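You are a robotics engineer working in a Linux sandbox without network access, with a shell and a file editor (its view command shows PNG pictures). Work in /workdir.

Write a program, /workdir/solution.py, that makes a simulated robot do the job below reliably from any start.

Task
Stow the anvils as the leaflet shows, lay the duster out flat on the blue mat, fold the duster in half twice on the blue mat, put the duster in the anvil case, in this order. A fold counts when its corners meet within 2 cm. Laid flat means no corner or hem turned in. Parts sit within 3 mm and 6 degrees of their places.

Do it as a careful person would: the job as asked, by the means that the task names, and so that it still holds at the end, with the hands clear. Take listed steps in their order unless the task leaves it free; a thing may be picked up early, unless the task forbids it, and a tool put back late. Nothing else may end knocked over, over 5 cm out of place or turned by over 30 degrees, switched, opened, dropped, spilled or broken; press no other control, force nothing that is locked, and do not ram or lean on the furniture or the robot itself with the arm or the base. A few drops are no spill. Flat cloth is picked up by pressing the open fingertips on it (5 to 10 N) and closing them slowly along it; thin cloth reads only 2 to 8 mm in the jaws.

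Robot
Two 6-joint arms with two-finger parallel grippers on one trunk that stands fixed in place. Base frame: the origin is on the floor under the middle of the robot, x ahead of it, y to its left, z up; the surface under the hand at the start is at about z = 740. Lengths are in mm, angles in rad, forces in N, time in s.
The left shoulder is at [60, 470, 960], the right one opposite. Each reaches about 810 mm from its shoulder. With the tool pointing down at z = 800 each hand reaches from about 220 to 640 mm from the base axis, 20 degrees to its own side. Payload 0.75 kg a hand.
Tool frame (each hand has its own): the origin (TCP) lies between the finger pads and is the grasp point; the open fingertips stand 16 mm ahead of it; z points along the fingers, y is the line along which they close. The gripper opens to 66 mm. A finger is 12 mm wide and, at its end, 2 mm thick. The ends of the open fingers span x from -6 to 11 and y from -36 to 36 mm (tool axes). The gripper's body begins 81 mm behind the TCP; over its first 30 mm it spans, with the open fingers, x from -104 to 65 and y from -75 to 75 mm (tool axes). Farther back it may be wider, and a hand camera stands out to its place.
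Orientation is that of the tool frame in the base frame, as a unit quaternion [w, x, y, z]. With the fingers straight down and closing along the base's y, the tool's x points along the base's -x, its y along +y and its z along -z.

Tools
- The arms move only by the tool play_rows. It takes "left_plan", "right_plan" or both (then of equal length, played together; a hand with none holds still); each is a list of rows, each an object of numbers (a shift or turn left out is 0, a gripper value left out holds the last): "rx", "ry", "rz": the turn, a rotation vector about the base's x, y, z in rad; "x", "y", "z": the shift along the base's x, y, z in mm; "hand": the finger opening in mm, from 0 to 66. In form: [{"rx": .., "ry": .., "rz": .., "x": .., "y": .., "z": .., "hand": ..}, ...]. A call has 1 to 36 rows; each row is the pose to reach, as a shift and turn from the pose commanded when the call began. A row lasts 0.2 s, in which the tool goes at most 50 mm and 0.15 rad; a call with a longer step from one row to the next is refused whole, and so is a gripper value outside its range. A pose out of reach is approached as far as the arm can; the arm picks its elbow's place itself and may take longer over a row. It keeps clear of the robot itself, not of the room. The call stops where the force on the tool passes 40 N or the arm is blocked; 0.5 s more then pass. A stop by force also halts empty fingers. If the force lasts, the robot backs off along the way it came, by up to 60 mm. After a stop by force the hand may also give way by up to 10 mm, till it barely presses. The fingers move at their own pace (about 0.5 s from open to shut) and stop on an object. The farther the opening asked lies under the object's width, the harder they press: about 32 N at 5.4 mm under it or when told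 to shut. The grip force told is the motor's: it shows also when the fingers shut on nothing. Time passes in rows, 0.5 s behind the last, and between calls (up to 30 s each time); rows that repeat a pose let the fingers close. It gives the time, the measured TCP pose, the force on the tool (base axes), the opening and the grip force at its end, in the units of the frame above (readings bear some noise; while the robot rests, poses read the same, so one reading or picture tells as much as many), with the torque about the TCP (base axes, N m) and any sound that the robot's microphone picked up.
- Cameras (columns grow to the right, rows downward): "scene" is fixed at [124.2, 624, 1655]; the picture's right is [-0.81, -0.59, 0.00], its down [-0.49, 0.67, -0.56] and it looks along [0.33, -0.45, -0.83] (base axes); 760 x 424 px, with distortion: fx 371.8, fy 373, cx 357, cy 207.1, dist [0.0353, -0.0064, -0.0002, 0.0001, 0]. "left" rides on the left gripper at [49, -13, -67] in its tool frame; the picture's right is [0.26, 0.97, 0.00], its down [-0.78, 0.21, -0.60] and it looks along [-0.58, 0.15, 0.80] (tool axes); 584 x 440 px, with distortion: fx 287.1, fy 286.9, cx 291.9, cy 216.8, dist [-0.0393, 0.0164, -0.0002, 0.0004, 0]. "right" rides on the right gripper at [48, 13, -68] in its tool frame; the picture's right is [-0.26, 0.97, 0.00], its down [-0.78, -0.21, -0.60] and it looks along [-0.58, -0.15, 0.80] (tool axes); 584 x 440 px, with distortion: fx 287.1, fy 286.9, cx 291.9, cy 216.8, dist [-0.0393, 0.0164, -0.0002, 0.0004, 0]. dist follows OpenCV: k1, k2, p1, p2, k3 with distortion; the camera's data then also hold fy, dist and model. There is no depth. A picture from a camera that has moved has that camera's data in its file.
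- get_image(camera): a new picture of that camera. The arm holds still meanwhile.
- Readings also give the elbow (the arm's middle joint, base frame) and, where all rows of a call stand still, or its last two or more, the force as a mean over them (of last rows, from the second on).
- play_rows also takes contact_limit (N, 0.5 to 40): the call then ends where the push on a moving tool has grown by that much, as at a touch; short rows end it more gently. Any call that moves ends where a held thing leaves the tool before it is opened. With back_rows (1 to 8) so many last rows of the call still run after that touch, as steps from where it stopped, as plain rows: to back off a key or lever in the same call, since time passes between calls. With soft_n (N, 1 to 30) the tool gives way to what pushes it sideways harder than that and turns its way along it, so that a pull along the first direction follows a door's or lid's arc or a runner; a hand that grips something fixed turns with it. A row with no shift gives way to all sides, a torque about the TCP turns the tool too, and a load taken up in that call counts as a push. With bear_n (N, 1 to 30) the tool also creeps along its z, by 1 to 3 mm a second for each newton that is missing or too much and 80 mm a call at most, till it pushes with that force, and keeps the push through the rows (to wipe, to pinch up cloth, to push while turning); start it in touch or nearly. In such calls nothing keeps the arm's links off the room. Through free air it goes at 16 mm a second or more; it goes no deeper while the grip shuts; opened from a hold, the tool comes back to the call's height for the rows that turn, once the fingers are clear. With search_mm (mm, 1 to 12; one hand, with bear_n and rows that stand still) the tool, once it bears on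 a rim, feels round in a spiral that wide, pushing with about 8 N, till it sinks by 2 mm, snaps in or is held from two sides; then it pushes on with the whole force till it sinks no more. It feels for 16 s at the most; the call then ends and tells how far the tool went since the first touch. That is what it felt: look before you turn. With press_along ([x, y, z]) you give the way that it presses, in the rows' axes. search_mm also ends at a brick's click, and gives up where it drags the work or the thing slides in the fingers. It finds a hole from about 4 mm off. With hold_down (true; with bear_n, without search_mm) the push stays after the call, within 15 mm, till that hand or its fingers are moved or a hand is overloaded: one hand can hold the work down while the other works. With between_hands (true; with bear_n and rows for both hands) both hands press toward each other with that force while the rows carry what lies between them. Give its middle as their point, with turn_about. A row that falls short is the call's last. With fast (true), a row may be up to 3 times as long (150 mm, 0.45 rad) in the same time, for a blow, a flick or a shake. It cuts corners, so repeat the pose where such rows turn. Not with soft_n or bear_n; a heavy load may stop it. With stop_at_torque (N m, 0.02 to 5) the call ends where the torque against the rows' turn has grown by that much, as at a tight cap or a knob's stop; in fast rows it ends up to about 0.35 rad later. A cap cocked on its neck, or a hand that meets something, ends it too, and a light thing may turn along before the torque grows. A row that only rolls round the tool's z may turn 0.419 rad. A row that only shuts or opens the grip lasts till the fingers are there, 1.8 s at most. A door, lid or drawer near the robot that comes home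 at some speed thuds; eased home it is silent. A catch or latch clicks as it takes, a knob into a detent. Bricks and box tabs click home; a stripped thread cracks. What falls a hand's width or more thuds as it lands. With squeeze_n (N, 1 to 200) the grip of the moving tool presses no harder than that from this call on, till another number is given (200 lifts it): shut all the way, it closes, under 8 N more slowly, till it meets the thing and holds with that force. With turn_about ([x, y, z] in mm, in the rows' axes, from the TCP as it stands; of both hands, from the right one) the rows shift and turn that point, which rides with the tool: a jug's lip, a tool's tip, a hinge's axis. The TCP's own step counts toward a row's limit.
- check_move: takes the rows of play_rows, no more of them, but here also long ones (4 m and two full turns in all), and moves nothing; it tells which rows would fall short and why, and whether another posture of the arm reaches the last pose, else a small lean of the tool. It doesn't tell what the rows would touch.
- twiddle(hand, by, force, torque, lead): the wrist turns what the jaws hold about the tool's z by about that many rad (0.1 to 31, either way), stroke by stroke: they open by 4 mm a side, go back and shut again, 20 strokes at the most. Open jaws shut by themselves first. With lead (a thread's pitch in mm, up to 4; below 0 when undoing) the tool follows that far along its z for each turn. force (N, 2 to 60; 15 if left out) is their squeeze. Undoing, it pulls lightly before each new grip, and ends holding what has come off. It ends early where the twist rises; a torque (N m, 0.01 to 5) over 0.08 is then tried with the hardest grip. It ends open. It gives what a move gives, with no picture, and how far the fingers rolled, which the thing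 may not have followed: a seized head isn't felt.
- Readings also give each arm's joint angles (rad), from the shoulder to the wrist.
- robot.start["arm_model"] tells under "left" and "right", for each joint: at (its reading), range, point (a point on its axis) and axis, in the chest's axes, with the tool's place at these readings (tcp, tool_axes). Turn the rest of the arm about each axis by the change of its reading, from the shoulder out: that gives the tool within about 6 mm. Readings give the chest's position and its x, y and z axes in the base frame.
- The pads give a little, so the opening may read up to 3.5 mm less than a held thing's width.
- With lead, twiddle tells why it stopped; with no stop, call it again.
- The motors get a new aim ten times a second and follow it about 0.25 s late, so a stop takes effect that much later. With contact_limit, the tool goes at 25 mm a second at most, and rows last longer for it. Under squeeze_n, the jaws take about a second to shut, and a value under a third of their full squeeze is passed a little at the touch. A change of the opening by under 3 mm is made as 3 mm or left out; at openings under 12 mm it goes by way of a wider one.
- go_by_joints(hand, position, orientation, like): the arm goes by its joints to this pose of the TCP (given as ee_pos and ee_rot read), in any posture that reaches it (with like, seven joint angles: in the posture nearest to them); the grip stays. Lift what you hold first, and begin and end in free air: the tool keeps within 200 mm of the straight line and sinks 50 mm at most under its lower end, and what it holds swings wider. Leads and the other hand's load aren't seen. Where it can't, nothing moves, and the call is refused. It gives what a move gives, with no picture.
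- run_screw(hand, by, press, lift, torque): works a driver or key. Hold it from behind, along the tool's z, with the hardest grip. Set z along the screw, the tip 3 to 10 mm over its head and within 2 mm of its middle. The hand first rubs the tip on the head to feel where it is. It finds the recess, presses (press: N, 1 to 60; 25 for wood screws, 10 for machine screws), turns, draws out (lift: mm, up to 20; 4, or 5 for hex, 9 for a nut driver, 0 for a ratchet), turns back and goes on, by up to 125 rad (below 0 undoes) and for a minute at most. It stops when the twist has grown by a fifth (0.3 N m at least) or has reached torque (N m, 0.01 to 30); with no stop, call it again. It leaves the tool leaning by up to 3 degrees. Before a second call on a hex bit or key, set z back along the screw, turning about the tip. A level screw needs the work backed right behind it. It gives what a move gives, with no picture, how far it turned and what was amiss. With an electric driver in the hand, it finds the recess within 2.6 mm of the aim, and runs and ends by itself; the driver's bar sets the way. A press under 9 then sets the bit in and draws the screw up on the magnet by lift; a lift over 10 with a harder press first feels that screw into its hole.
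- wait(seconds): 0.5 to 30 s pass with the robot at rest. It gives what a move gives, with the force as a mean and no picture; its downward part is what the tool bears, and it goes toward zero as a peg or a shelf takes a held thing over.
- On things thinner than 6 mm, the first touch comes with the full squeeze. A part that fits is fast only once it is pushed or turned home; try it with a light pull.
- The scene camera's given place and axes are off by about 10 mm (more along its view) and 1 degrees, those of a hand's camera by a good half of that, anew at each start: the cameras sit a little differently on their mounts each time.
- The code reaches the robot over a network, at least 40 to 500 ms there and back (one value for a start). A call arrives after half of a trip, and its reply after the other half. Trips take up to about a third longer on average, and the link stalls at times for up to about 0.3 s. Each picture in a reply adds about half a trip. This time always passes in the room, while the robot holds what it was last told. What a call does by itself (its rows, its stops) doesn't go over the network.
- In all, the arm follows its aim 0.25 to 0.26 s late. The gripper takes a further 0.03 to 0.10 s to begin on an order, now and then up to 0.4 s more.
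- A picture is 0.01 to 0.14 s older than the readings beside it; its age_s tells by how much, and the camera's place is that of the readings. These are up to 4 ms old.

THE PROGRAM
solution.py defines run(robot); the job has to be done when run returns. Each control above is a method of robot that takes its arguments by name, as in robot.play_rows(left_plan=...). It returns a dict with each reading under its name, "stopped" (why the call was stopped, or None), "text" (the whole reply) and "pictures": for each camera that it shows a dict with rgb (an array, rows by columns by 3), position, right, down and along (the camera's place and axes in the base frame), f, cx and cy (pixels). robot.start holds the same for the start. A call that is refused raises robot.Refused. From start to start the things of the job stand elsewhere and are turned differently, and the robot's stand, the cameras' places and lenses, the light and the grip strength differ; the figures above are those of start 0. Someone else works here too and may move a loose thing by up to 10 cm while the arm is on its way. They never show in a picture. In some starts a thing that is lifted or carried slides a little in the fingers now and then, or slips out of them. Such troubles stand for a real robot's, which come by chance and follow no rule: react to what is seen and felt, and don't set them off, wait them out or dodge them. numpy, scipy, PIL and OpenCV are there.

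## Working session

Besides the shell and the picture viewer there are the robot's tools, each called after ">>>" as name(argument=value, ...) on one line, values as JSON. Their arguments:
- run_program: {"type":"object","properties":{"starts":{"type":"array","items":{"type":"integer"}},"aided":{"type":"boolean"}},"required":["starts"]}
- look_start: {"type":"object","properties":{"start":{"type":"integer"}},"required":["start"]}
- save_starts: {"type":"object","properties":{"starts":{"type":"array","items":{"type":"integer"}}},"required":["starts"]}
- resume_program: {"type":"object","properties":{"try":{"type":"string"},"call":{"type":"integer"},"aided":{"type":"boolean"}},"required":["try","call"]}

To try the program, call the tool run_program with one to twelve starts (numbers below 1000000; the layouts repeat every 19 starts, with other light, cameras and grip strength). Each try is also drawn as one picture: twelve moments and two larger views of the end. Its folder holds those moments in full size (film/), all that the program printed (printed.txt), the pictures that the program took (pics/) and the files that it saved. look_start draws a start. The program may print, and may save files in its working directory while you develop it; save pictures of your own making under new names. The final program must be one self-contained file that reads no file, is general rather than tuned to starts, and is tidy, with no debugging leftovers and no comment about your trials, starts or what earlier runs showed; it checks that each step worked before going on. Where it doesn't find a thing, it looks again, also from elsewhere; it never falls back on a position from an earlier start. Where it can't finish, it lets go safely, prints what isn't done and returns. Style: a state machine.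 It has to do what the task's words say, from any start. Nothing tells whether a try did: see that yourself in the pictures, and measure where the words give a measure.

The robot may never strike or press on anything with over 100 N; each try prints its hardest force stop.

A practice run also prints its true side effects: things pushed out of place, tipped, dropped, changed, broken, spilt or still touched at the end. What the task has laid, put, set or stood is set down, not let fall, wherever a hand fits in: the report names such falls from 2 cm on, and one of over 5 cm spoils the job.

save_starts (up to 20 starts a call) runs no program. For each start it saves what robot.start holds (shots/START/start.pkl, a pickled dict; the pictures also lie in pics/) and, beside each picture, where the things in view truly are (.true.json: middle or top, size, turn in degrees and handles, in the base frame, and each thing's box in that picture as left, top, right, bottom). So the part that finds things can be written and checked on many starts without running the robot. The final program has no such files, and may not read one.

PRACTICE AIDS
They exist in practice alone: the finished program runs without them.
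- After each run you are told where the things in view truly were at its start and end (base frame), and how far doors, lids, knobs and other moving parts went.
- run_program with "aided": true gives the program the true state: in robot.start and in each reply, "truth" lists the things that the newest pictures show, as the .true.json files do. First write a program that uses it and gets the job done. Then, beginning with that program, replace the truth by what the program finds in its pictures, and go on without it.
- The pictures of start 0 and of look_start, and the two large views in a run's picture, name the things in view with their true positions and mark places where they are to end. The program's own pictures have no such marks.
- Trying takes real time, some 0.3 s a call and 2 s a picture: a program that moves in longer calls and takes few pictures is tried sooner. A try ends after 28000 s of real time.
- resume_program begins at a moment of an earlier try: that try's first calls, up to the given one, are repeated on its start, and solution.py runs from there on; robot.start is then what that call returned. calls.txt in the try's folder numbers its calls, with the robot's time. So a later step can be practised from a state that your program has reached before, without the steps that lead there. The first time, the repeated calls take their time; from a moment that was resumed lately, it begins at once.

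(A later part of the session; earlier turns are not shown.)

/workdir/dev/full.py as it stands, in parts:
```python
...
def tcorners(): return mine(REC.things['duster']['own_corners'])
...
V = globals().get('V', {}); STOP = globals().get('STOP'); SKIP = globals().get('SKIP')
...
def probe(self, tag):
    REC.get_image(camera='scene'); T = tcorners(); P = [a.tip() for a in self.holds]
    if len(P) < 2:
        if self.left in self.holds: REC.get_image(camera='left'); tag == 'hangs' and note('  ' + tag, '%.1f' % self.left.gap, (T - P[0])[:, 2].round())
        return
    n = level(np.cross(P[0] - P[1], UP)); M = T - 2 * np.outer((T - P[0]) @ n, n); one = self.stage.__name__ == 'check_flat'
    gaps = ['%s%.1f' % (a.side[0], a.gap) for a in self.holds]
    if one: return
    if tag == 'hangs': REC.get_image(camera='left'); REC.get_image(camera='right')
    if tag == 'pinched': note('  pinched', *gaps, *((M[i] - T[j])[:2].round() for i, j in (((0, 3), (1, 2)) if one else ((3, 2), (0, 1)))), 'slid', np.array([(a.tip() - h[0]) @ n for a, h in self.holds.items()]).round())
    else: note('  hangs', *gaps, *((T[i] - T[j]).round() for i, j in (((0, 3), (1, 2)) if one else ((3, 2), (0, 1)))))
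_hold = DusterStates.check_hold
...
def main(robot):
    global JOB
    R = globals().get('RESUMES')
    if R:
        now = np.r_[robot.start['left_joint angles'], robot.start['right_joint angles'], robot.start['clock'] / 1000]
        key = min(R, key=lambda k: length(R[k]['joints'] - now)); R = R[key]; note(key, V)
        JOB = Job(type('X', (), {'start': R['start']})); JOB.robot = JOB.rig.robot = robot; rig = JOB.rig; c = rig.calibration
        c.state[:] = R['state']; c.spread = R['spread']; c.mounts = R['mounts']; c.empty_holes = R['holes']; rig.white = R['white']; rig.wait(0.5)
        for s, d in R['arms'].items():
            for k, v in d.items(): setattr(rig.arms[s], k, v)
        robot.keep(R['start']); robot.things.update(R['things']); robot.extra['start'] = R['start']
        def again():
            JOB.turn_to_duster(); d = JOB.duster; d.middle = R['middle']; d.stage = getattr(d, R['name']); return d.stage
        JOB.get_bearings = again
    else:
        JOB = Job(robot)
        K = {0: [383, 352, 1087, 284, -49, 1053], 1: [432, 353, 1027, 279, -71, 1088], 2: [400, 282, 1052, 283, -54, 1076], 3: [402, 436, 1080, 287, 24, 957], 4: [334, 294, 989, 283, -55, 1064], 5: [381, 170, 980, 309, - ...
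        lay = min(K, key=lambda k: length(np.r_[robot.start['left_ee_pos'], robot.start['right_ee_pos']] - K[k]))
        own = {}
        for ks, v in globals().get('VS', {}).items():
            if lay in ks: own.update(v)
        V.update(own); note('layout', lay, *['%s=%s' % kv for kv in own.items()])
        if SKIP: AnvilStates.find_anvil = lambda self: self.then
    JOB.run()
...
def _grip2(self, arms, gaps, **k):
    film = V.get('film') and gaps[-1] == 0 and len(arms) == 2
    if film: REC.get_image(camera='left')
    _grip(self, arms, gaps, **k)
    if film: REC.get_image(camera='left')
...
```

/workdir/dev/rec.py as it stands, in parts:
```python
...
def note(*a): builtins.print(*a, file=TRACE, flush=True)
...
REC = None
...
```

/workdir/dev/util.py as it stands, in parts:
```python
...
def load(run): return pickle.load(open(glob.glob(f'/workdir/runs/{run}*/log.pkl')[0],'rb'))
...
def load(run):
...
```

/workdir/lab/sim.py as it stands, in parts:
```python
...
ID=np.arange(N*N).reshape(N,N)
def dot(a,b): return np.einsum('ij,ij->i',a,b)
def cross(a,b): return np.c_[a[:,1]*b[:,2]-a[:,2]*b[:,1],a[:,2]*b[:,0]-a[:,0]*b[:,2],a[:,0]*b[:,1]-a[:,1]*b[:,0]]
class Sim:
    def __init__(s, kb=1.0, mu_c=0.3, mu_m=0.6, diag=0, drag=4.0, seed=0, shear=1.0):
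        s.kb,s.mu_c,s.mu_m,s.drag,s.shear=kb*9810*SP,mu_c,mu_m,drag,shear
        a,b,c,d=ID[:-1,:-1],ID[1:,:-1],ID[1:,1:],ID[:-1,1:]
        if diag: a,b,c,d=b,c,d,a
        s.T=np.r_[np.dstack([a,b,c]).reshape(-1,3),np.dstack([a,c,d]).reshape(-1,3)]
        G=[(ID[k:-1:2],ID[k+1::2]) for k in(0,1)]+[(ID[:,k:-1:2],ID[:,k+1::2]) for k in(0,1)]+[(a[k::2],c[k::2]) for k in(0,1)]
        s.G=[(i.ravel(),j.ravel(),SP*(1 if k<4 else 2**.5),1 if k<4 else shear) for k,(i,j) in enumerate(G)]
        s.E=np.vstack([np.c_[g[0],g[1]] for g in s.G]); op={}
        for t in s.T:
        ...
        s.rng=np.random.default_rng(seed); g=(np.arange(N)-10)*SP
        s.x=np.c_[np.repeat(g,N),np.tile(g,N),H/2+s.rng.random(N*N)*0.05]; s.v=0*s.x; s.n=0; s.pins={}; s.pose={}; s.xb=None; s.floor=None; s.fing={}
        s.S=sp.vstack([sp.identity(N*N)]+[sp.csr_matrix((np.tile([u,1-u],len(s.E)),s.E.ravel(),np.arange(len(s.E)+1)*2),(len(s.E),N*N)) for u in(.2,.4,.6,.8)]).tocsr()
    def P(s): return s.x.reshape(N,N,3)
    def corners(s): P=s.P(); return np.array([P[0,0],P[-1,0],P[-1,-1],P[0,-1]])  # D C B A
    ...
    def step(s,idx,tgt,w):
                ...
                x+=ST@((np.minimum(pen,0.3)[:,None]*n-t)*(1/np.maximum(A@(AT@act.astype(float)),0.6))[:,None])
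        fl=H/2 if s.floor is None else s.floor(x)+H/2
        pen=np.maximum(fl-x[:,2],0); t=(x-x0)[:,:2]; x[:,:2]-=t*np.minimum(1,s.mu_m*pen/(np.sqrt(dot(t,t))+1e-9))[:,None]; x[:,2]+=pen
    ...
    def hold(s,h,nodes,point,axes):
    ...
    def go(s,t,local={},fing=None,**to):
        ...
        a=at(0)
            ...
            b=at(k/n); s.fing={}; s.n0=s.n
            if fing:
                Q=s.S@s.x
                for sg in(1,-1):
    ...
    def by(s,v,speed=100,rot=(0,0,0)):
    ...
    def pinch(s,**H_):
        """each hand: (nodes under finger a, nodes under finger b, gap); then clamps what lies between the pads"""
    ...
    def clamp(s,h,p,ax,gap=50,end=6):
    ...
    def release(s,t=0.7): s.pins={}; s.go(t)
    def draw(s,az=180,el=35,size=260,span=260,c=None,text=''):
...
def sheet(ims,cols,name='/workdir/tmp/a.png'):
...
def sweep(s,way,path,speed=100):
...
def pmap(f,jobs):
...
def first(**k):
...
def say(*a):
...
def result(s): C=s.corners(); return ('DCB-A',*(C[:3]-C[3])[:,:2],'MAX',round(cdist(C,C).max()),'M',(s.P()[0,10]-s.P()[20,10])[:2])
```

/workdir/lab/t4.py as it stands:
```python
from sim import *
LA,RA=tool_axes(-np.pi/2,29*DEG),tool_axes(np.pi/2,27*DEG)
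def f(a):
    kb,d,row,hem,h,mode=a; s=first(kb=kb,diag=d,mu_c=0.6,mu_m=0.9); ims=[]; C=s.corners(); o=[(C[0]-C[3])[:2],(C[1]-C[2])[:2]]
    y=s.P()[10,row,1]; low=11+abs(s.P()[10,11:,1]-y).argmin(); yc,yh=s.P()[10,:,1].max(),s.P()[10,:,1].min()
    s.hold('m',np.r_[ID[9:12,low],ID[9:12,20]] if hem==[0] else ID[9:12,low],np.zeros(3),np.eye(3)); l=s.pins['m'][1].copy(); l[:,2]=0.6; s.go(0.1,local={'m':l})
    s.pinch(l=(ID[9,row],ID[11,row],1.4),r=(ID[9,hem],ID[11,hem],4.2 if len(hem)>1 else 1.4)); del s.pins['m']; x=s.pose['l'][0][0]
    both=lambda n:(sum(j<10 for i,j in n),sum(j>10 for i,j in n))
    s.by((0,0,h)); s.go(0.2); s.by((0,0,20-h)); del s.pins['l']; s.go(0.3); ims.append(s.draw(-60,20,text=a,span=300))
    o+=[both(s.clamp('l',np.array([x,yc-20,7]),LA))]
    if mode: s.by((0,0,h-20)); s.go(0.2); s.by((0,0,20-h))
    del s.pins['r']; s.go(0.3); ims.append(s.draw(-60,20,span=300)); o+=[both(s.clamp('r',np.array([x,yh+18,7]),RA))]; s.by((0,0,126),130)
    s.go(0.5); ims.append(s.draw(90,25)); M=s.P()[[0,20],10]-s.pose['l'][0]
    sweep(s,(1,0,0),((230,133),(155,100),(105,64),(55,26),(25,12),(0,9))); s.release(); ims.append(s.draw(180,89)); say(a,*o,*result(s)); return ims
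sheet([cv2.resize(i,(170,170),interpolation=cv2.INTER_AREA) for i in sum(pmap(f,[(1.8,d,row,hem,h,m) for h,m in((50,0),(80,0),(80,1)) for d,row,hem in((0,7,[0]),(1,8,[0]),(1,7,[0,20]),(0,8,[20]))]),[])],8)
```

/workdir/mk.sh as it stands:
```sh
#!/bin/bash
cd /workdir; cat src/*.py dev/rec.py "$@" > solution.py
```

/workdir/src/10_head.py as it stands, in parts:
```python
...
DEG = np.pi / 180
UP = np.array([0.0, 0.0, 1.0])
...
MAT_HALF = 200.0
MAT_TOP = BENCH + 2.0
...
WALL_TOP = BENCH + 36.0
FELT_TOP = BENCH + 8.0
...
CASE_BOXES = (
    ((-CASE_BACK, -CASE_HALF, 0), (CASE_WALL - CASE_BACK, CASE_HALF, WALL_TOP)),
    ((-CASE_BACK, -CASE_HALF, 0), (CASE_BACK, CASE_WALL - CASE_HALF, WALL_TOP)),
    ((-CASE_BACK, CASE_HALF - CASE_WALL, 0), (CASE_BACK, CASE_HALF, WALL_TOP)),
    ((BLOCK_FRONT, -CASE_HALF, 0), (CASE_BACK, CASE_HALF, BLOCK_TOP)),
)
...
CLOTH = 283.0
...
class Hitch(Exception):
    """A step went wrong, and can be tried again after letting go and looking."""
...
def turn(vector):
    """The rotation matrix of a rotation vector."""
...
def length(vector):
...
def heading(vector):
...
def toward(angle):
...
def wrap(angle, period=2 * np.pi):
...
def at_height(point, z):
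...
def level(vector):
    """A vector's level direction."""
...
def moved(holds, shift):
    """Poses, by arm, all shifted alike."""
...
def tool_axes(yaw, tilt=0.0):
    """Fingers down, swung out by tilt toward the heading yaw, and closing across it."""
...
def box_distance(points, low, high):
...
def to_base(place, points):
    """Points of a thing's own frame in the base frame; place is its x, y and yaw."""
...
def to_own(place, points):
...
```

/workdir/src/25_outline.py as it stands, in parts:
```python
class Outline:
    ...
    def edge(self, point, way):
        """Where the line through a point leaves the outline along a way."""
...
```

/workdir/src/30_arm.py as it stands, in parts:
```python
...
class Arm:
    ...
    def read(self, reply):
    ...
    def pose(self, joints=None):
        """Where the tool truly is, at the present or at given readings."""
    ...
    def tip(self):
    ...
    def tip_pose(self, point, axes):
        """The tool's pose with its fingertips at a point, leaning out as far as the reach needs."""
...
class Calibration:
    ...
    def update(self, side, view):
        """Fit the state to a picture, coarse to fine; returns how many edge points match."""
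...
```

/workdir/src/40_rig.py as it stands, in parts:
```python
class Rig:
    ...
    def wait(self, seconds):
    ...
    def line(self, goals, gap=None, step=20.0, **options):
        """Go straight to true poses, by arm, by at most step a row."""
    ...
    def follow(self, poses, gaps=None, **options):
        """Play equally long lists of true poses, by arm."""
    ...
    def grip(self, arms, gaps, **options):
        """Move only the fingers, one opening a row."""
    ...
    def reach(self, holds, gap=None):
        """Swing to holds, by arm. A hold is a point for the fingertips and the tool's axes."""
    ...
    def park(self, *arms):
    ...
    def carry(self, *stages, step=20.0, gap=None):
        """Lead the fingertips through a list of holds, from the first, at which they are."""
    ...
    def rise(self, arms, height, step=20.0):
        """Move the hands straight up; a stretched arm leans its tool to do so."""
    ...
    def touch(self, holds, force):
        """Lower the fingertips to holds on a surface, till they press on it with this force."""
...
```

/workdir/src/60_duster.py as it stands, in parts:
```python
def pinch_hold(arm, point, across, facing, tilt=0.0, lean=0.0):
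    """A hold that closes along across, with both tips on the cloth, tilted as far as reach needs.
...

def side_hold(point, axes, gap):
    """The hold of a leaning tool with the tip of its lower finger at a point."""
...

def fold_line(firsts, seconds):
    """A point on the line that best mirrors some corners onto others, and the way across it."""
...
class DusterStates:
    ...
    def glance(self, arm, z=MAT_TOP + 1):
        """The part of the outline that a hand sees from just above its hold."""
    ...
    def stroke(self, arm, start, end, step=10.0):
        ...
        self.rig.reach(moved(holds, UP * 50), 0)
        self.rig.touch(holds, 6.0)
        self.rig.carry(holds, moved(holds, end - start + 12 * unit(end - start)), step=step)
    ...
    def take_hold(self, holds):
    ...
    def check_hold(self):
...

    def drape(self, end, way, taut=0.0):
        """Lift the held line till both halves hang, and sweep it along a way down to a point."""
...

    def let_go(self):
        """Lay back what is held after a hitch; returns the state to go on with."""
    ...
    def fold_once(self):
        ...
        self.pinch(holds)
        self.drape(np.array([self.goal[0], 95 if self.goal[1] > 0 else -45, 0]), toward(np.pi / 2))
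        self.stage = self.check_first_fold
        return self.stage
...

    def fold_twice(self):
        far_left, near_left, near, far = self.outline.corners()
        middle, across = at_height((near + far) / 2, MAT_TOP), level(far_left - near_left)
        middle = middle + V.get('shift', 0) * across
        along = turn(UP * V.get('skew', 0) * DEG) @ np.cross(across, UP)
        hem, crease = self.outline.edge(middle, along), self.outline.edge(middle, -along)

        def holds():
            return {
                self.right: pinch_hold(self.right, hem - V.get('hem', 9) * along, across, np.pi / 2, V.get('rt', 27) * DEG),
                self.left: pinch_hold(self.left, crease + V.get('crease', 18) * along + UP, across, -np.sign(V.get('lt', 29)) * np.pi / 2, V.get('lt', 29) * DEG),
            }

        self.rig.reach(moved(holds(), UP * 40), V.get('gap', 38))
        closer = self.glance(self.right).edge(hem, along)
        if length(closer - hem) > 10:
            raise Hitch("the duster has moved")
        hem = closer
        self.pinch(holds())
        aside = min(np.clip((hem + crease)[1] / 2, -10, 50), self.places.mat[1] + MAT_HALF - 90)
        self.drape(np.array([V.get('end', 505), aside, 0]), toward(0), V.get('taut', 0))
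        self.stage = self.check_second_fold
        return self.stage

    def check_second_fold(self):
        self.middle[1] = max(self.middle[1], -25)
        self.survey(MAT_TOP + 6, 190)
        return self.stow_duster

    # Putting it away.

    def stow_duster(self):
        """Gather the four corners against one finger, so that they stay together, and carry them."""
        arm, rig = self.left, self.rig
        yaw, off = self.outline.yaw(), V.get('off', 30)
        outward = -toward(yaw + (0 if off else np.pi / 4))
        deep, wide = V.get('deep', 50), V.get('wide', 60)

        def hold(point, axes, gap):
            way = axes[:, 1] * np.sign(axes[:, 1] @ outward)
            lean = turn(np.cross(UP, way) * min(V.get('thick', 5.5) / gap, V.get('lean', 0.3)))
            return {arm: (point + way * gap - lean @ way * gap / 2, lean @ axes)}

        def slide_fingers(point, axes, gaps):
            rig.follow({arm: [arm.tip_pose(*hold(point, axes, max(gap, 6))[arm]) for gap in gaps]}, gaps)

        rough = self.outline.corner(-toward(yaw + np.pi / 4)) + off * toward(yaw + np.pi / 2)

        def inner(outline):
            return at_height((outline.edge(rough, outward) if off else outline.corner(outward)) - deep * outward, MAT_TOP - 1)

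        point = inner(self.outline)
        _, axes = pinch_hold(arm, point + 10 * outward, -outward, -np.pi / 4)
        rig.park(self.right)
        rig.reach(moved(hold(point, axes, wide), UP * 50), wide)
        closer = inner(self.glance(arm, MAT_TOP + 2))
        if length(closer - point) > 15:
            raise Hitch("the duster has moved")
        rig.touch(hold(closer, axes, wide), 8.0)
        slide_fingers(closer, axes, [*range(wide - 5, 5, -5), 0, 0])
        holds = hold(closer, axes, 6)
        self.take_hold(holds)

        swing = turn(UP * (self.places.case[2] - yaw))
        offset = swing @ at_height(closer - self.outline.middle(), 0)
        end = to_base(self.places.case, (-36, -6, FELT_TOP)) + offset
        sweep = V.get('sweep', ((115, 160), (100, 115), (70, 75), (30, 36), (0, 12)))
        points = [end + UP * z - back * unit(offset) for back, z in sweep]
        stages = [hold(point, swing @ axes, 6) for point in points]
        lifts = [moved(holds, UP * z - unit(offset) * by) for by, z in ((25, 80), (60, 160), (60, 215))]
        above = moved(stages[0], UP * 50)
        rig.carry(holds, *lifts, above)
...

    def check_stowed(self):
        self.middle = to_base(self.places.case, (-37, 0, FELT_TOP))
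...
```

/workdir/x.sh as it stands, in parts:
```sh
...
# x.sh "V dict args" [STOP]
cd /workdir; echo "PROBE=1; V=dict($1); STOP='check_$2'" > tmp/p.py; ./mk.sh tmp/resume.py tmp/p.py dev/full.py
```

View /workdir/tmp/a.png

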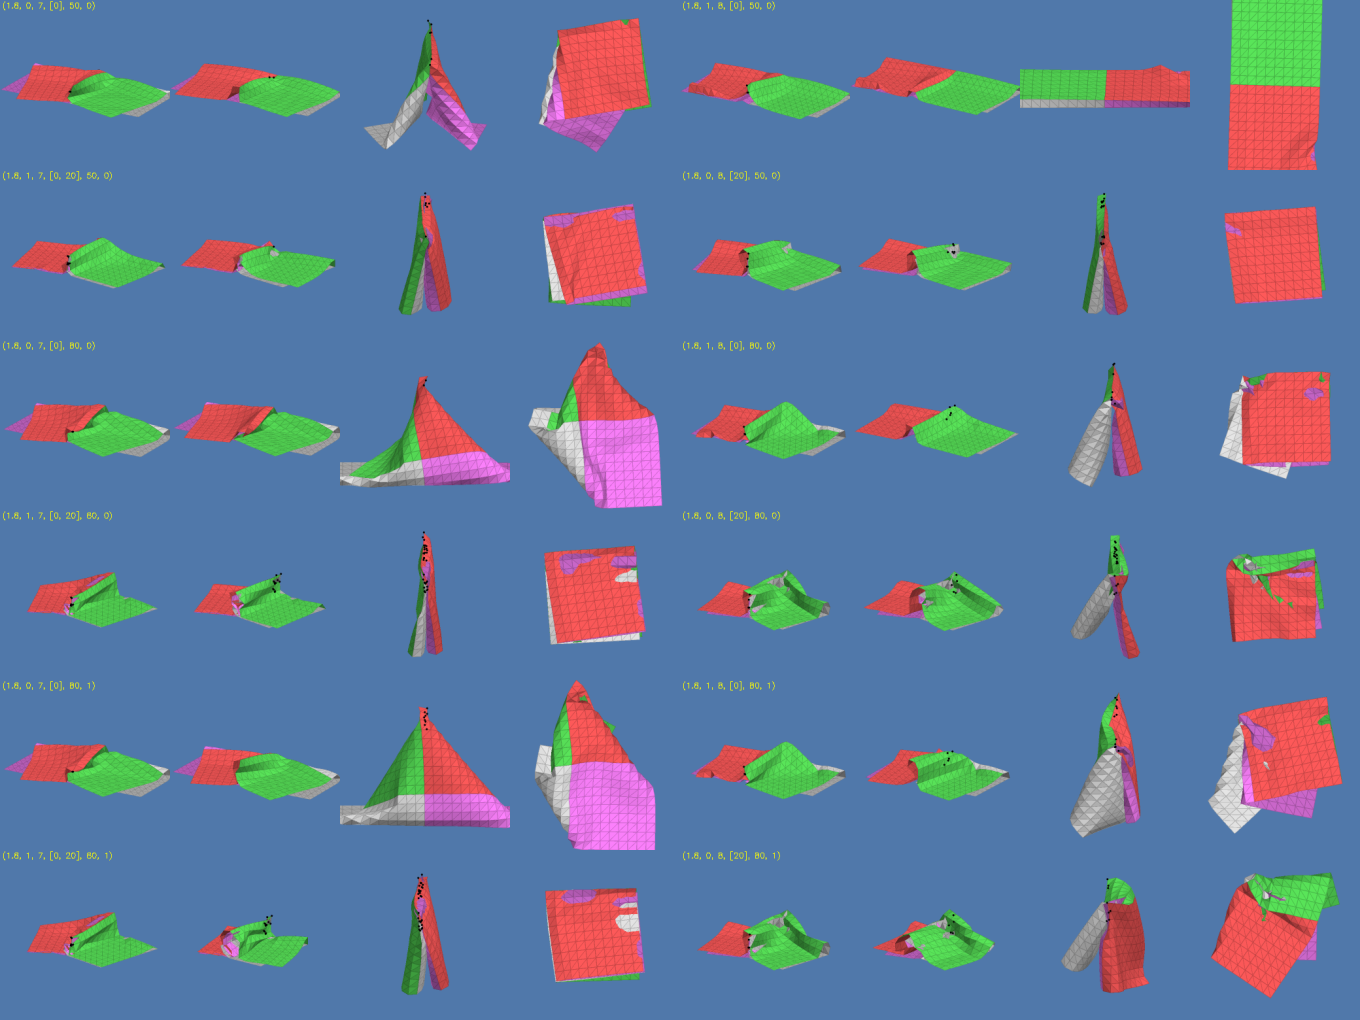

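```bash
cd /workdir/lab && python - <<'E'
s=open('sim.py').read()
s=s.replace("s.fing={}\n        s.S=","s.fing={}; s.boxes=[]; s.bx=[]\n        s.S=")
s=s.replace("        fl=H/2 if","""        for S,ST,lo,hi in s.bx:
            q=S@x; D=np.c_[lo-q,q-hi]; k=D.argmax(1); pen=np.maximum(H/2-D.max(1),0); act=pen>0
            if act.any():
                n=np.r_[-np.eye(3),np.eye(3)][k]; t=q-S@x0; t-=dot(t,n)[:,None]*n; t*=np.minimum(1,s.mu_m*pen/(np.sqrt(dot(t,t))+1e-9))[:,None]
                x+=ST@((np.minimum(pen,0.3)[:,None]*n-t)*(1/np.maximum(S@(ST@act.astype(float)),0.6))[:,None])
        fl=H/2 if""")
s=s.replace("            if fing:\n","""            s.bx=[]
            for lo,hi in s.boxes:
                S=s.S[np.flatnonzero(box_distance(s.S@s.x,lo,hi)<5)]
                if S.shape[0]: s.bx.append((S,S.T.tocsr(),lo,hi))
            if fing:
""")
s+='''
LA,RA=tool_axes(-np.pi/2,29*DEG),tool_axes(np.pi/2,27*DEG)
def add_case(s,cx,cy):
    s.boxes=[(np.array(lo)+[cx,cy,-742],np.array(hi)+[cx,cy,-742]) for lo,hi in CASE_BOXES]
    s.floor=lambda x:6.0*((abs(x[:,0]-cx)<134)&(abs(x[:,1]-cy)<100))
def second(**k):
    f='/workdir/lab/d_%s.pkl'%'_'.join(f'{a}{b}' for a,b in k.items()); s=first(**k)
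    if os.path.exists(f): s.x,s.th=pickle.load(open(f,'rb'))
    else:
        s.pinch(l=(ID[9,[8,12]],ID[11,[8,12]],4.6),r=(ID[9,[1,19]],ID[11,[1,19]],4.6)); s.by((0,0,140),130); s.go(0.5); sweep(s,(1,0,0),S2); s.release(); pickle.dump((s.x,s.th),open(f,'wb'))
    P=s.P(); s.x=(s.x-at_height(s.x.mean(0),0))@turn(UP*heading(P[9,5]-P[0,5])); s.xb=None; s.n=0
    return s
KS=[dict(kb=2.3,diag=0),dict(kb=2.3,diag=1),dict(kb=1.8,diag=0,mu_c=0.6,mu_m=0.9),dict(kb=1.8,diag=1,mu_c=0.6,mu_m=0.9)]
def small(R,n=170): return [cv2.resize(i,(n,n),interpolation=cv2.INTER_AREA) for i in sum(R,[])]
'''
open('sim.py','w').write(s)
E
cat > t5.py <<'E'
from sim import *
def f(a):
    k,i,h=a; s=second(**KS[k]); r0=result(s); ims=[s.draw(180,89,text=a)]; add_case(s,36,230)
    n=ID[[i,20-i]][:,9:12].ravel(); p=s.x[n].mean(0); s.hold('l',n,p,np.eye(3))
    for j,(y,z) in enumerate(((105,h),(190,h),(250,h*0.7),(285,28),(305,16))):
        s.by(np.array([p[0],y,z])-s.pose['l'][0],80)
        if j in(1,2): ims.append(s.draw(200,30))
    s.release(); ims.append(s.draw(180,89,c=(0,230,0))); say(a,*r0,'->',*result(s)); return ims
pmap(lambda_:=f,[]) 
for k in KS: second(**k)
sheet(small(pmap(f,[(k,i,h) for i,h in((5,50),(5,80),(3,60),(7,60)) for k in range(4)])),8)
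E
timeout 570 python t5.py | sort
```

```text
(0, 3, 60) DCB-A [1 3] [0 5] [2 6] MAX 6 M [-5 -7] -> DCB-A [2 2] [1 3] [0 5] MAX 5 M [-3 -6]
(0, 5, 50) DCB-A [1 3] [0 5] [2 6] MAX 6 M [-5 -7] -> DCB-A [-2 5] [2 4] [-0 8] MAX 8 M [-6 -6]
(0, 5, 80) DCB-A [1 3] [0 5] [2 6] MAX 6 M [-5 -7] -> DCB-A [-2 6] [4 2] [-0 8] MAX 8 M [-6 -5]
(0, 7, 60) DCB-A [1 3] [0 5] [2 6] MAX 6 M [-5 -7] -> DCB-A [-0 4] [27 -12] [3 6] MAX 32 M [-8 9]
(1, 3, 60) DCB-A [4 1] [1 3] [1 2] MAX 5 M [-3 -8] -> DCB-A [1 2] [2 1] [1 2] MAX 4 M [-3 -8]
(1, 5, 50) DCB-A [4 1] [1 3] [1 2] MAX 5 M [-3 -8] -> DCB-A [3 1] [3 0] [-0 3] MAX 5 M [-2 -7]
(1, 5, 80) DCB-A [4 1] [1 3] [1 2] MAX 5 M [-3 -8] -> DCB-A [2 3] [3 1] [1 2] MAX 4 M [-2 -6]
(1, 7, 60) DCB-A [4 1] [1 3] [1 2] MAX 5 M [-3 -8] -> DCB-A [3 2] [15 -5] [-0 4] MAX 18 M [-3 -1]
(2, 3, 60) DCB-A [2 3] [1 4] [2 4] MAX 5 M [-5 -6] -> DCB-A [7 -2] [27 -6] [2 4] MAX 28 M [-3 0]
(2, 5, 50) DCB-A [2 3] [1 4] [2 4] MAX 5 M [-5 -6] -> DCB-A [3 2] [4 -2] [-2 8] MAX 11 M [-3 -6]
(2, 5, 80) DCB-A [2 3] [1 4] [2 4] MAX 5 M [-5 -6] -> DCB-A [2 2] [12 -6] [-5 11] MAX 24 M [-5 -2]
(2, 7, 60) DCB-A [2 3] [1 4] [2 4] MAX 5 M [-5 -6] -> DCB-A [5 0] [44 -28] [18 -7] MAX 52 M [-8 26]
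(3, 3, 60) DCB-A [2 1] [4 1] [4 -0] MAX 4 M [-4 -2] -> DCB-A [1 1] [9 -5] [1 5] MAX 13 M [-6 -2]
(3, 5, 50) DCB-A [2 1] [4 1] [4 -0] MAX 4 M [-4 -2] -> DCB-A [1 3] [2 -0] [-0 4] MAX 5 M [-1 -6]
(3, 5, 80) DCB-A [2 1] [4 1] [4 -0] MAX 4 M [-4 -2] -> DCB-A [2 1] [35 -7] [7 -3] MAX 36 M [-30 49]
(3, 7, 60) DCB-A [2 1] [4 1] [4 -0] MAX 4 M [-4 -2] -> DCB-A [1 1] [21 -11] [16 -7] MAX 24 M [-14 32]
```

View /workdir/tmp/a.png

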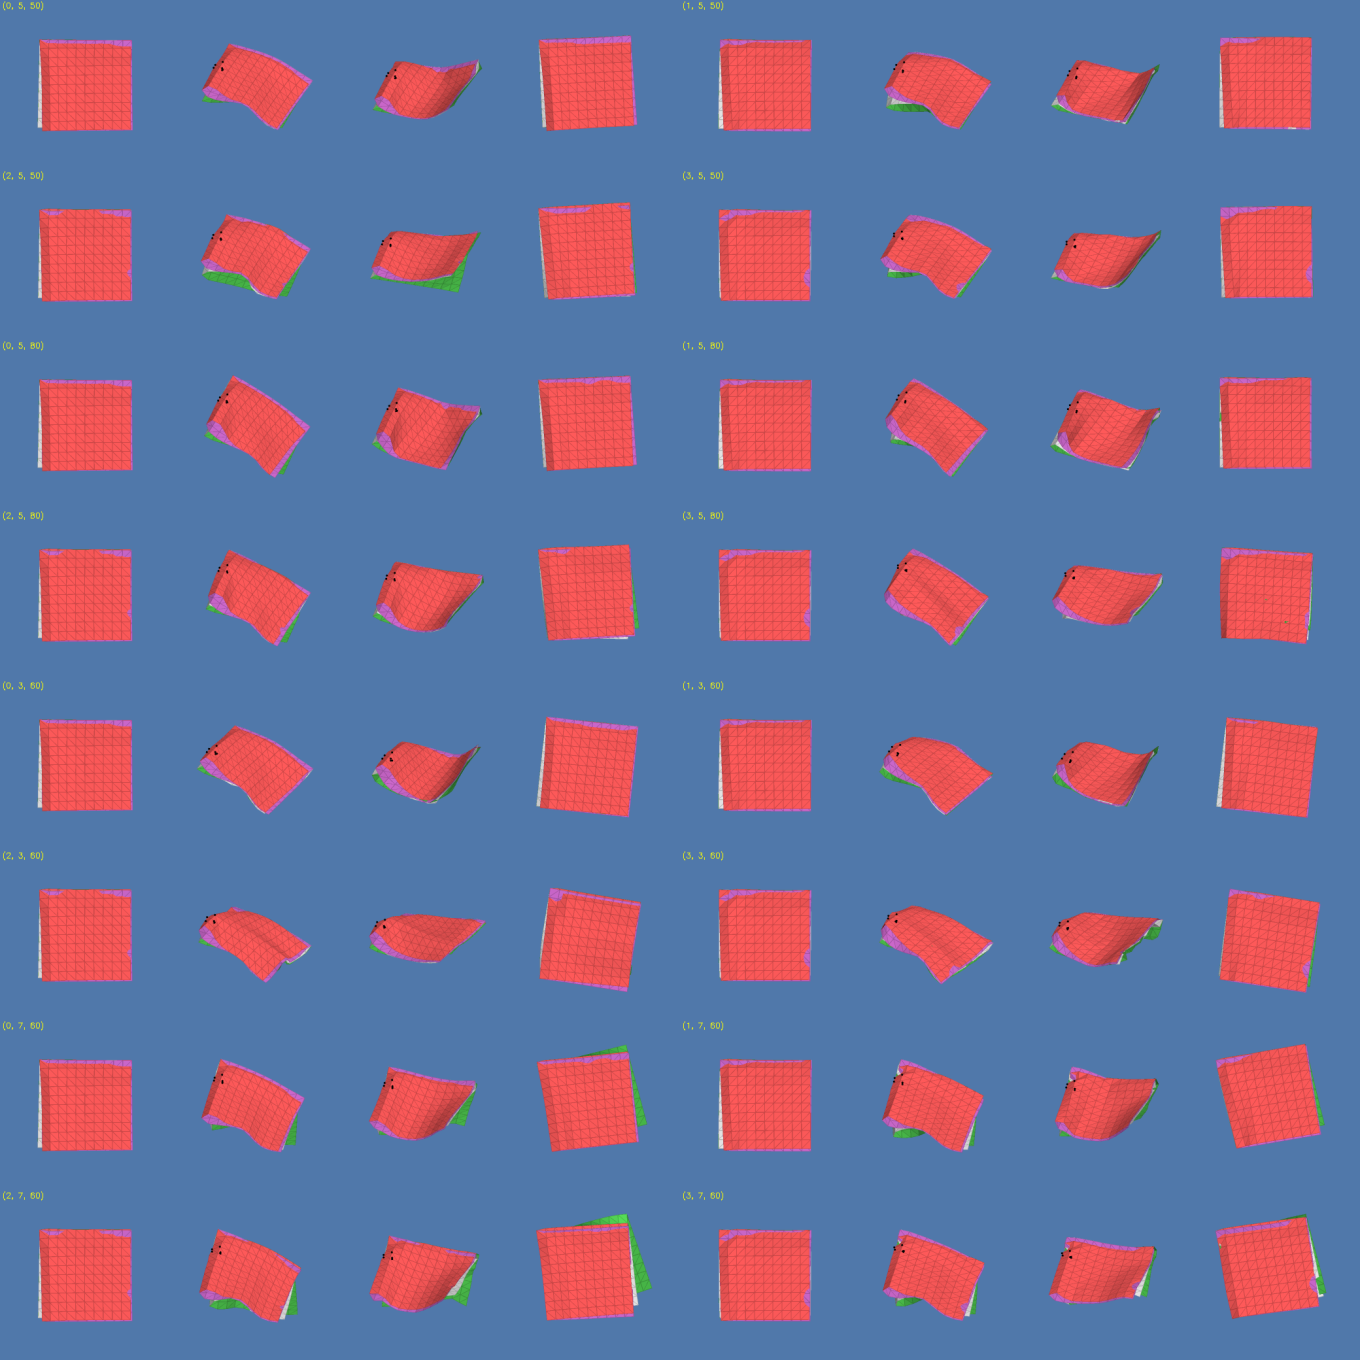

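```bash
cd /workdir && cp -r src tmp/src_047 && cat dev/ed.py && python - <<'E'
import re
p='src/60_duster.py'; s=open(p).read()
a=s.index("def side_hold"); b=s.index("def fold_line"); s=s[:a]+s[b:]
a=s.index("    def drape("); b=s.index("    def let_go")
s=s[:a]+'''    def drape(self, end, way, sweep, start=None):
        """Lift the held line till both halves hang, and sweep it along a way down to a point."""
        first, second = (point for point, _ in self.holds.values())
        swing = turn(UP * wrap(heading(way) + np.pi / 2 - heading(first - second), np.pi))
        last = {
            arm: (at_height(end + swing @ (point - (first + second) / 2), MAT_TOP), swing @ axes)
            for arm, (point, axes) in self.holds.items()
        }
        aside = V.get('aside', 0) * np.cross(UP, way) * (way[0] > 0.5)
        stages = [moved(last, UP * height - (way + aside) * back) for back, height in sweep]
        self.rig.carry(*(start or [self.holds]), moved(self.holds, UP * 140), stages[0])
        self.rig.wait(1.0)
        self.check_hold()
        self.rig.carry(*stages, step=12)
        self.middle = at_height(end - way * CLOTH / 4, MAT_TOP)
        if V.get('wipe', 0) and way[0] > 0.5:
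            self.rig.carry(stages[-1], moved(stages[-1], way * 8 + UP * 2), moved(stages[-1], way * V['wipe'] + UP * 10), step=6, gap=16)
            return self.release(16)
        self.release()

'''+s[b:]
s=s.replace("toward(np.pi / 2))\n        self.stage = self.check_first_fold","toward(np.pi / 2), ((165, 146), (135, 116), (85, 72), (35, 30), (0, 9)))\n        self.stage = self.check_first_fold")
a=s.index("    def fold_twice"); b=s.index("    def check_second_fold")
s=s[:a]+'''    def fold_twice(self):
        """Raise both layers to a ridge by the hem; the other hand takes the ridge by the crease."""
        rig, left, right = self.rig, self.left, self.right
        far_left, near_left, near, far = self.outline.corners()
        middle, across = at_height((near + far) / 2, MAT_TOP), level(far_left - near_left)
        middle = middle + V.get('shift', 0) * across
        along = np.cross(across, UP)
        hem, crease = self.outline.edge(middle, along), self.outline.edge(middle, -along)

        def by_hem(edge):
            return {right: pinch_hold(right, edge - V.get('hem', 9) * along, across, np.pi / 2, 28 * DEG)}

        ridge = crease + V.get('crease', 28) * along + UP * V.get('hover', 4)
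        by_ridge = {left: pinch_hold(left, ridge, across, -np.pi / 2, 33 * DEG)}
        rig.reach(moved(by_hem(hem) | by_ridge, UP * 45), 38)
        closer = self.glance(right).edge(hem, along)
        if length(closer - hem) > 10:
            raise Hitch("the duster has moved")
        height = V.get('tent', 50)
        if V.get('again'):
            first = moved(by_ridge, -8 * along - 3 * UP)
            self.pinch(by_hem(closer) | first)
            rig.carry(self.holds, moved(self.holds, UP * 40), moved(self.holds, UP * 18), step=8)
            raised = moved(by_hem(closer), UP * 18)
        else:
            self.pinch(by_hem(closer))
            raised = moved(self.holds, UP * height - along * height**2 / 280)
            rig.carry(self.holds, raised, step=10)
        rig.grip([left], [V.get('gap', 50)])
        rig.line({left: left.tip_pose(*by_ridge[left])}, step=10)
        rig.grip([left], [0, 0])
        self.take_hold(by_hem(closer) | by_ridge)
        aside = min(np.clip((hem + crease)[1] / 2, -10, 50), self.places.mat[1] + MAT_HALF - 90)
        land = V.get('land', 9)
        sweep = (230, 140), (155, 106), (105, 68), (55, 28), (25, land + 3), (0, land)
        self.drape(np.array([V.get('end', 505), aside, 0]), toward(0), sweep, [raised | by_ridge, moved(self.holds, UP * (height + 10))])
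        self.stage = self.check_second_fold
        return self.stage

'''+s[b:]
a=s.index("    def stow_duster"); b=s.index("    def check_stowed")
s=s[:a]+'''    def stow_duster(self):
        """Gather the closed left edge against one finger, and draw the duster over the case's wall."""
        arm, rig, case = self.left, self.rig, self.places.case
        yaw, deep, wide = self.outline.yaw(), V.get('deep', 38), V.get('wide', 50)
        outward, middle = toward(yaw + np.pi / 2), self.middle - V.get('off', 4) * toward(yaw)

        def hold(point, axes, gap):
            way = axes[:, 1] * np.sign(axes[:, 1] @ outward)
            lean = turn(np.cross(UP, way) * min(V.get('thick', 5.0) / gap, V.get('lean', 0.3)))
            return {arm: (point + way * gap - lean @ way * gap / 2, lean @ axes)}

        def slide_fingers(point, axes, gaps):
            rig.follow({arm: [arm.tip_pose(*hold(point, axes, max(gap, 6))[arm]) for gap in gaps]}, gaps)

        def inner(outline):
            return at_height(outline.edge(middle, outward) - deep * outward, MAT_TOP + 1)

        point = inner(self.outline)
        _, axes = pinch_hold(arm, point + 10 * outward, -outward, 0.0)
        rig.park(self.right)
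        rig.reach(moved(hold(point, axes, wide), UP * 60), wide)
        closer = inner(self.glance(arm, MAT_TOP + 7))
        if length(closer - point) > 15:
            raise Hitch("the duster has moved")
        rig.touch(hold(closer, axes, wide), V.get('press', 4.0))
        slide_fingers(closer, axes, [*range(wide - 5, 5, -5), 0, 0])
        holds = hold(closer, axes, 6)
        self.take_hold(holds)

        axes = turn(UP * (case[2] - yaw)) @ axes
        start, over = to_own(case, closer)[1], WALL_TOP + V.get('over', 14)
        path = [(start + 35, over), (-60, over), (-10, WALL_TOP), (28, FELT_TOP + 10)]
        points = [to_base(case, (-40, y, z)) for y, z in path]
        stages = [hold(point, axes, 6) for point in points]
        rig.carry(holds, moved(holds, UP * 20 + 6 * outward), *stages[:2], step=12)
        self.check_hold()
        rig.carry(*stages[1:], step=12)
        slide_fingers(points[-1], axes, [14, 20, 26, 32, 38])
        self.holds, self.stage = {}, self.check_stowed
        rig.rise([arm], 90)
        return self.stage

'''+s[b:]
open(p,'w').write(s)
p='dev/full.py'; s=open(p).read()
s=s.replace("""        if self.left in self.holds: REC.get_image(camera='left'); tag == 'hangs' and note('  ' + tag, '%.1f' % self.left.gap, (T - P[0])[:, 2].round())
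""","""        if self.left in self.holds: REC.get_image(camera='left'); note('  ' + tag, '%.1f' % self.left.gap, 'max %.0f' % cdist(T, T).max())
""")
s=s.replace("    REC.get_image(camera='scene'); T = tcorners(); P","    if self.stage.__name__ == 'check_flat' or list(self.holds) == [self.right]: return\n    REC.get_image(camera='scene'); T = tcorners(); P")
s=s.replace("""    if tag == 'pinched': note('  pinched', *gaps, *((M[i] - T[j])[:2].round() for i, j in (((0, 3), (1, 2)) if one else ((3, 2), (0, 1)))), 'slid', np.array([(a.tip() - h[0]) @ n for a, h in self.holds.items()]).round())
""","""    if tag == 'pinched': self.g0 = gaps
""").replace("else: note('  hangs', *gaps,","else: note('  hangs', *self.g0, '>', *gaps,")
s=s.replace("film = V.get('film') and gaps[-1] == 0 and len(arms) == 2","film = V.get('film') and gaps[-1] == 0 and list(arms) == [self.arms['left']]")
s=s.replace("        V.update(own);","""        if globals().get('VR'): own.update(VR[int(robot.start['pictures']['scene']['rgb'].sum()) % len(VR)])
        V.update(own);""")
open(p,'w').write(s)
E
cat tr.sh; for d in runs/044*; do echo $d $(grep -c ' flat ' $d/trace.txt) $(grep first_fold $d/trace.txt | head -1| cut -c1-70); done
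```

```text
def sub(f,*pairs):
    import glob; f=(glob.glob('/workdir/src/'+f+'*') or [f])[0]
    s=open(f).read()
    for a,b in zip(pairs[::2],pairs[1::2]):
        assert a in s,(f,a); s=s.replace(a,b)
    open(f,'w').write(s)
def put(f,name,text):
    """replace a method or function by name"""
    import glob,re; f=(glob.glob('/workdir/src/'+f+'*') or [f])[0]; s=open(f).read()
    m=re.search(r'^( *)def '+name+r'\(.*?\n(?=\n+ {0,%d}\S|\n*\Z)'%(len(re.search(r'^( *)def '+name+r'\(',s,re.M).group(1))),s,re.M|re.S)
    open(f,'w').write(s[:m.start()]+text.strip('\n')+'\n'*bool(text)+s[m.end()+(not text):])
#!/bin/bash
for d in $([[ $1 == */ ]] && echo runs/$1 || echo runs/$1*); do echo "== $d"; tail -n +${2:-1} $d/trace.txt | awk '/^Traceback/{t=1} t&&/^  /{if(/^  File/)l=$0; next} /^Traceback/{next} /^  stroke/{printf "%s -> ", substr($0,10); next} {if(t&&l){print l; l=""} print}' | sed 's/, /,/g; s/\. \+/ /g; s/\.\]/]/g; s/\[ \+/[/g; s/  \+/ /g' | cut -c1-${3:-150}; done
runs/044_start1 12
runs/044_start14 6 76 first_fold 38.0 D-A [-4. -7.] C-B [-3. -4.]
runs/044_start2 8 104 first_fold 38.0 D-A [-5. -8.] C-B [-3. -3.]
runs/044_start3 12
runs/044_start5 6 78 first_fold 38.1 D-A [-3. -9.] C-B [-2. -3.]
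runs/044_start6 8 109 first_fold 37.9 D-A [ -3. -10.] C-B [-1. -2.]
runs/044_start8 9 107 first_fold 38.3 D-A [-14. 11.] C-B [-12. -3.]
runs/044_start9 8 96 first_fold 37.6 D-A [-3. -9.] C-B [-2. -5.]
```

```bash
cd /workdir && sed -i 's/self.rig.touch(holds, 6.0)/self.rig.touch(holds, 4.5)/' src/60_duster.py && cat > tmp/p.py <<'E'
SKIP=1; PROBE=1; V=dict(film=1)
VS={(5,6,9):dict(land=4,wipe=16),(11,12,14):dict(again=1,land=4),(13,16,17):dict(tent=65,crease=24,land=4)}
E
./mk.sh tmp/p.py dev/full.py; python -m pyflakes solution.py 2>/dev/null | head; python -c "
import ast;ast.parse(open('solution.py').read())"
cd lab; cat > t6.py <<'E'
from sim import *
def f(a):
    (h,r,gap,z,aside,dz),k=a; s=first(**KS[k]); ims=[]; dx=(-2,3,2,-3)[k]
    s.pinch(r=(ID[9,[0,20]],ID[11,[0,20]],4.2)); yc=s.P()[10,:,1].max(); p0=s.pose['r']; s.by((0,h*h/280,h),60); s.go(0.3)
    n=s.clamp('l',np.array([p0[0][0]+dx,yc-r,z]),tool_axes(-np.pi/2,33*DEG),gap); pl=s.pose['l']
    s.go(0.6,l=(pl[0]+UP*(h+10+dz),pl[1]),r=(p0[0]+UP*(h+10),p0[1]))
    s.by((0,0,130-h),130); s.go(0.5); ims.append(s.draw(90,25,text=a)); sweep(s,(1,aside,0),S2[:4]); s.go(0.3,l=(s.pose['l'][0]+(30,30*aside,-16-dz),pl[1]),r=(s.pose['r'][0]+(30,30*aside,-16),p0[1])); sweep(s,(1,aside,0),S2[4:]); s.release(); ims.append(s.draw(180,89)); say(a,sum(j<10 for i,j in n),sum(j>10 for i,j in n),*result(s)); return ims
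P=[(50,28,50,7,0,0),(50,28,50,7,0.15,0),(50,28,50,7,-0.15,0),(50,28,50,7,0,-15),(50,28,50,7,0,15),(50,40,50,7,0,0),(50,28,34,7,0,0),(35,40,40,6,0,0)]
sheet(small(pmap(f,[(p,k) for p in P for k in range(4)]),150),8,'/workdir/lab/t6.png')
E
nohup python t6.py > t6.out 2>&1 &
```

```text
(no output)
```

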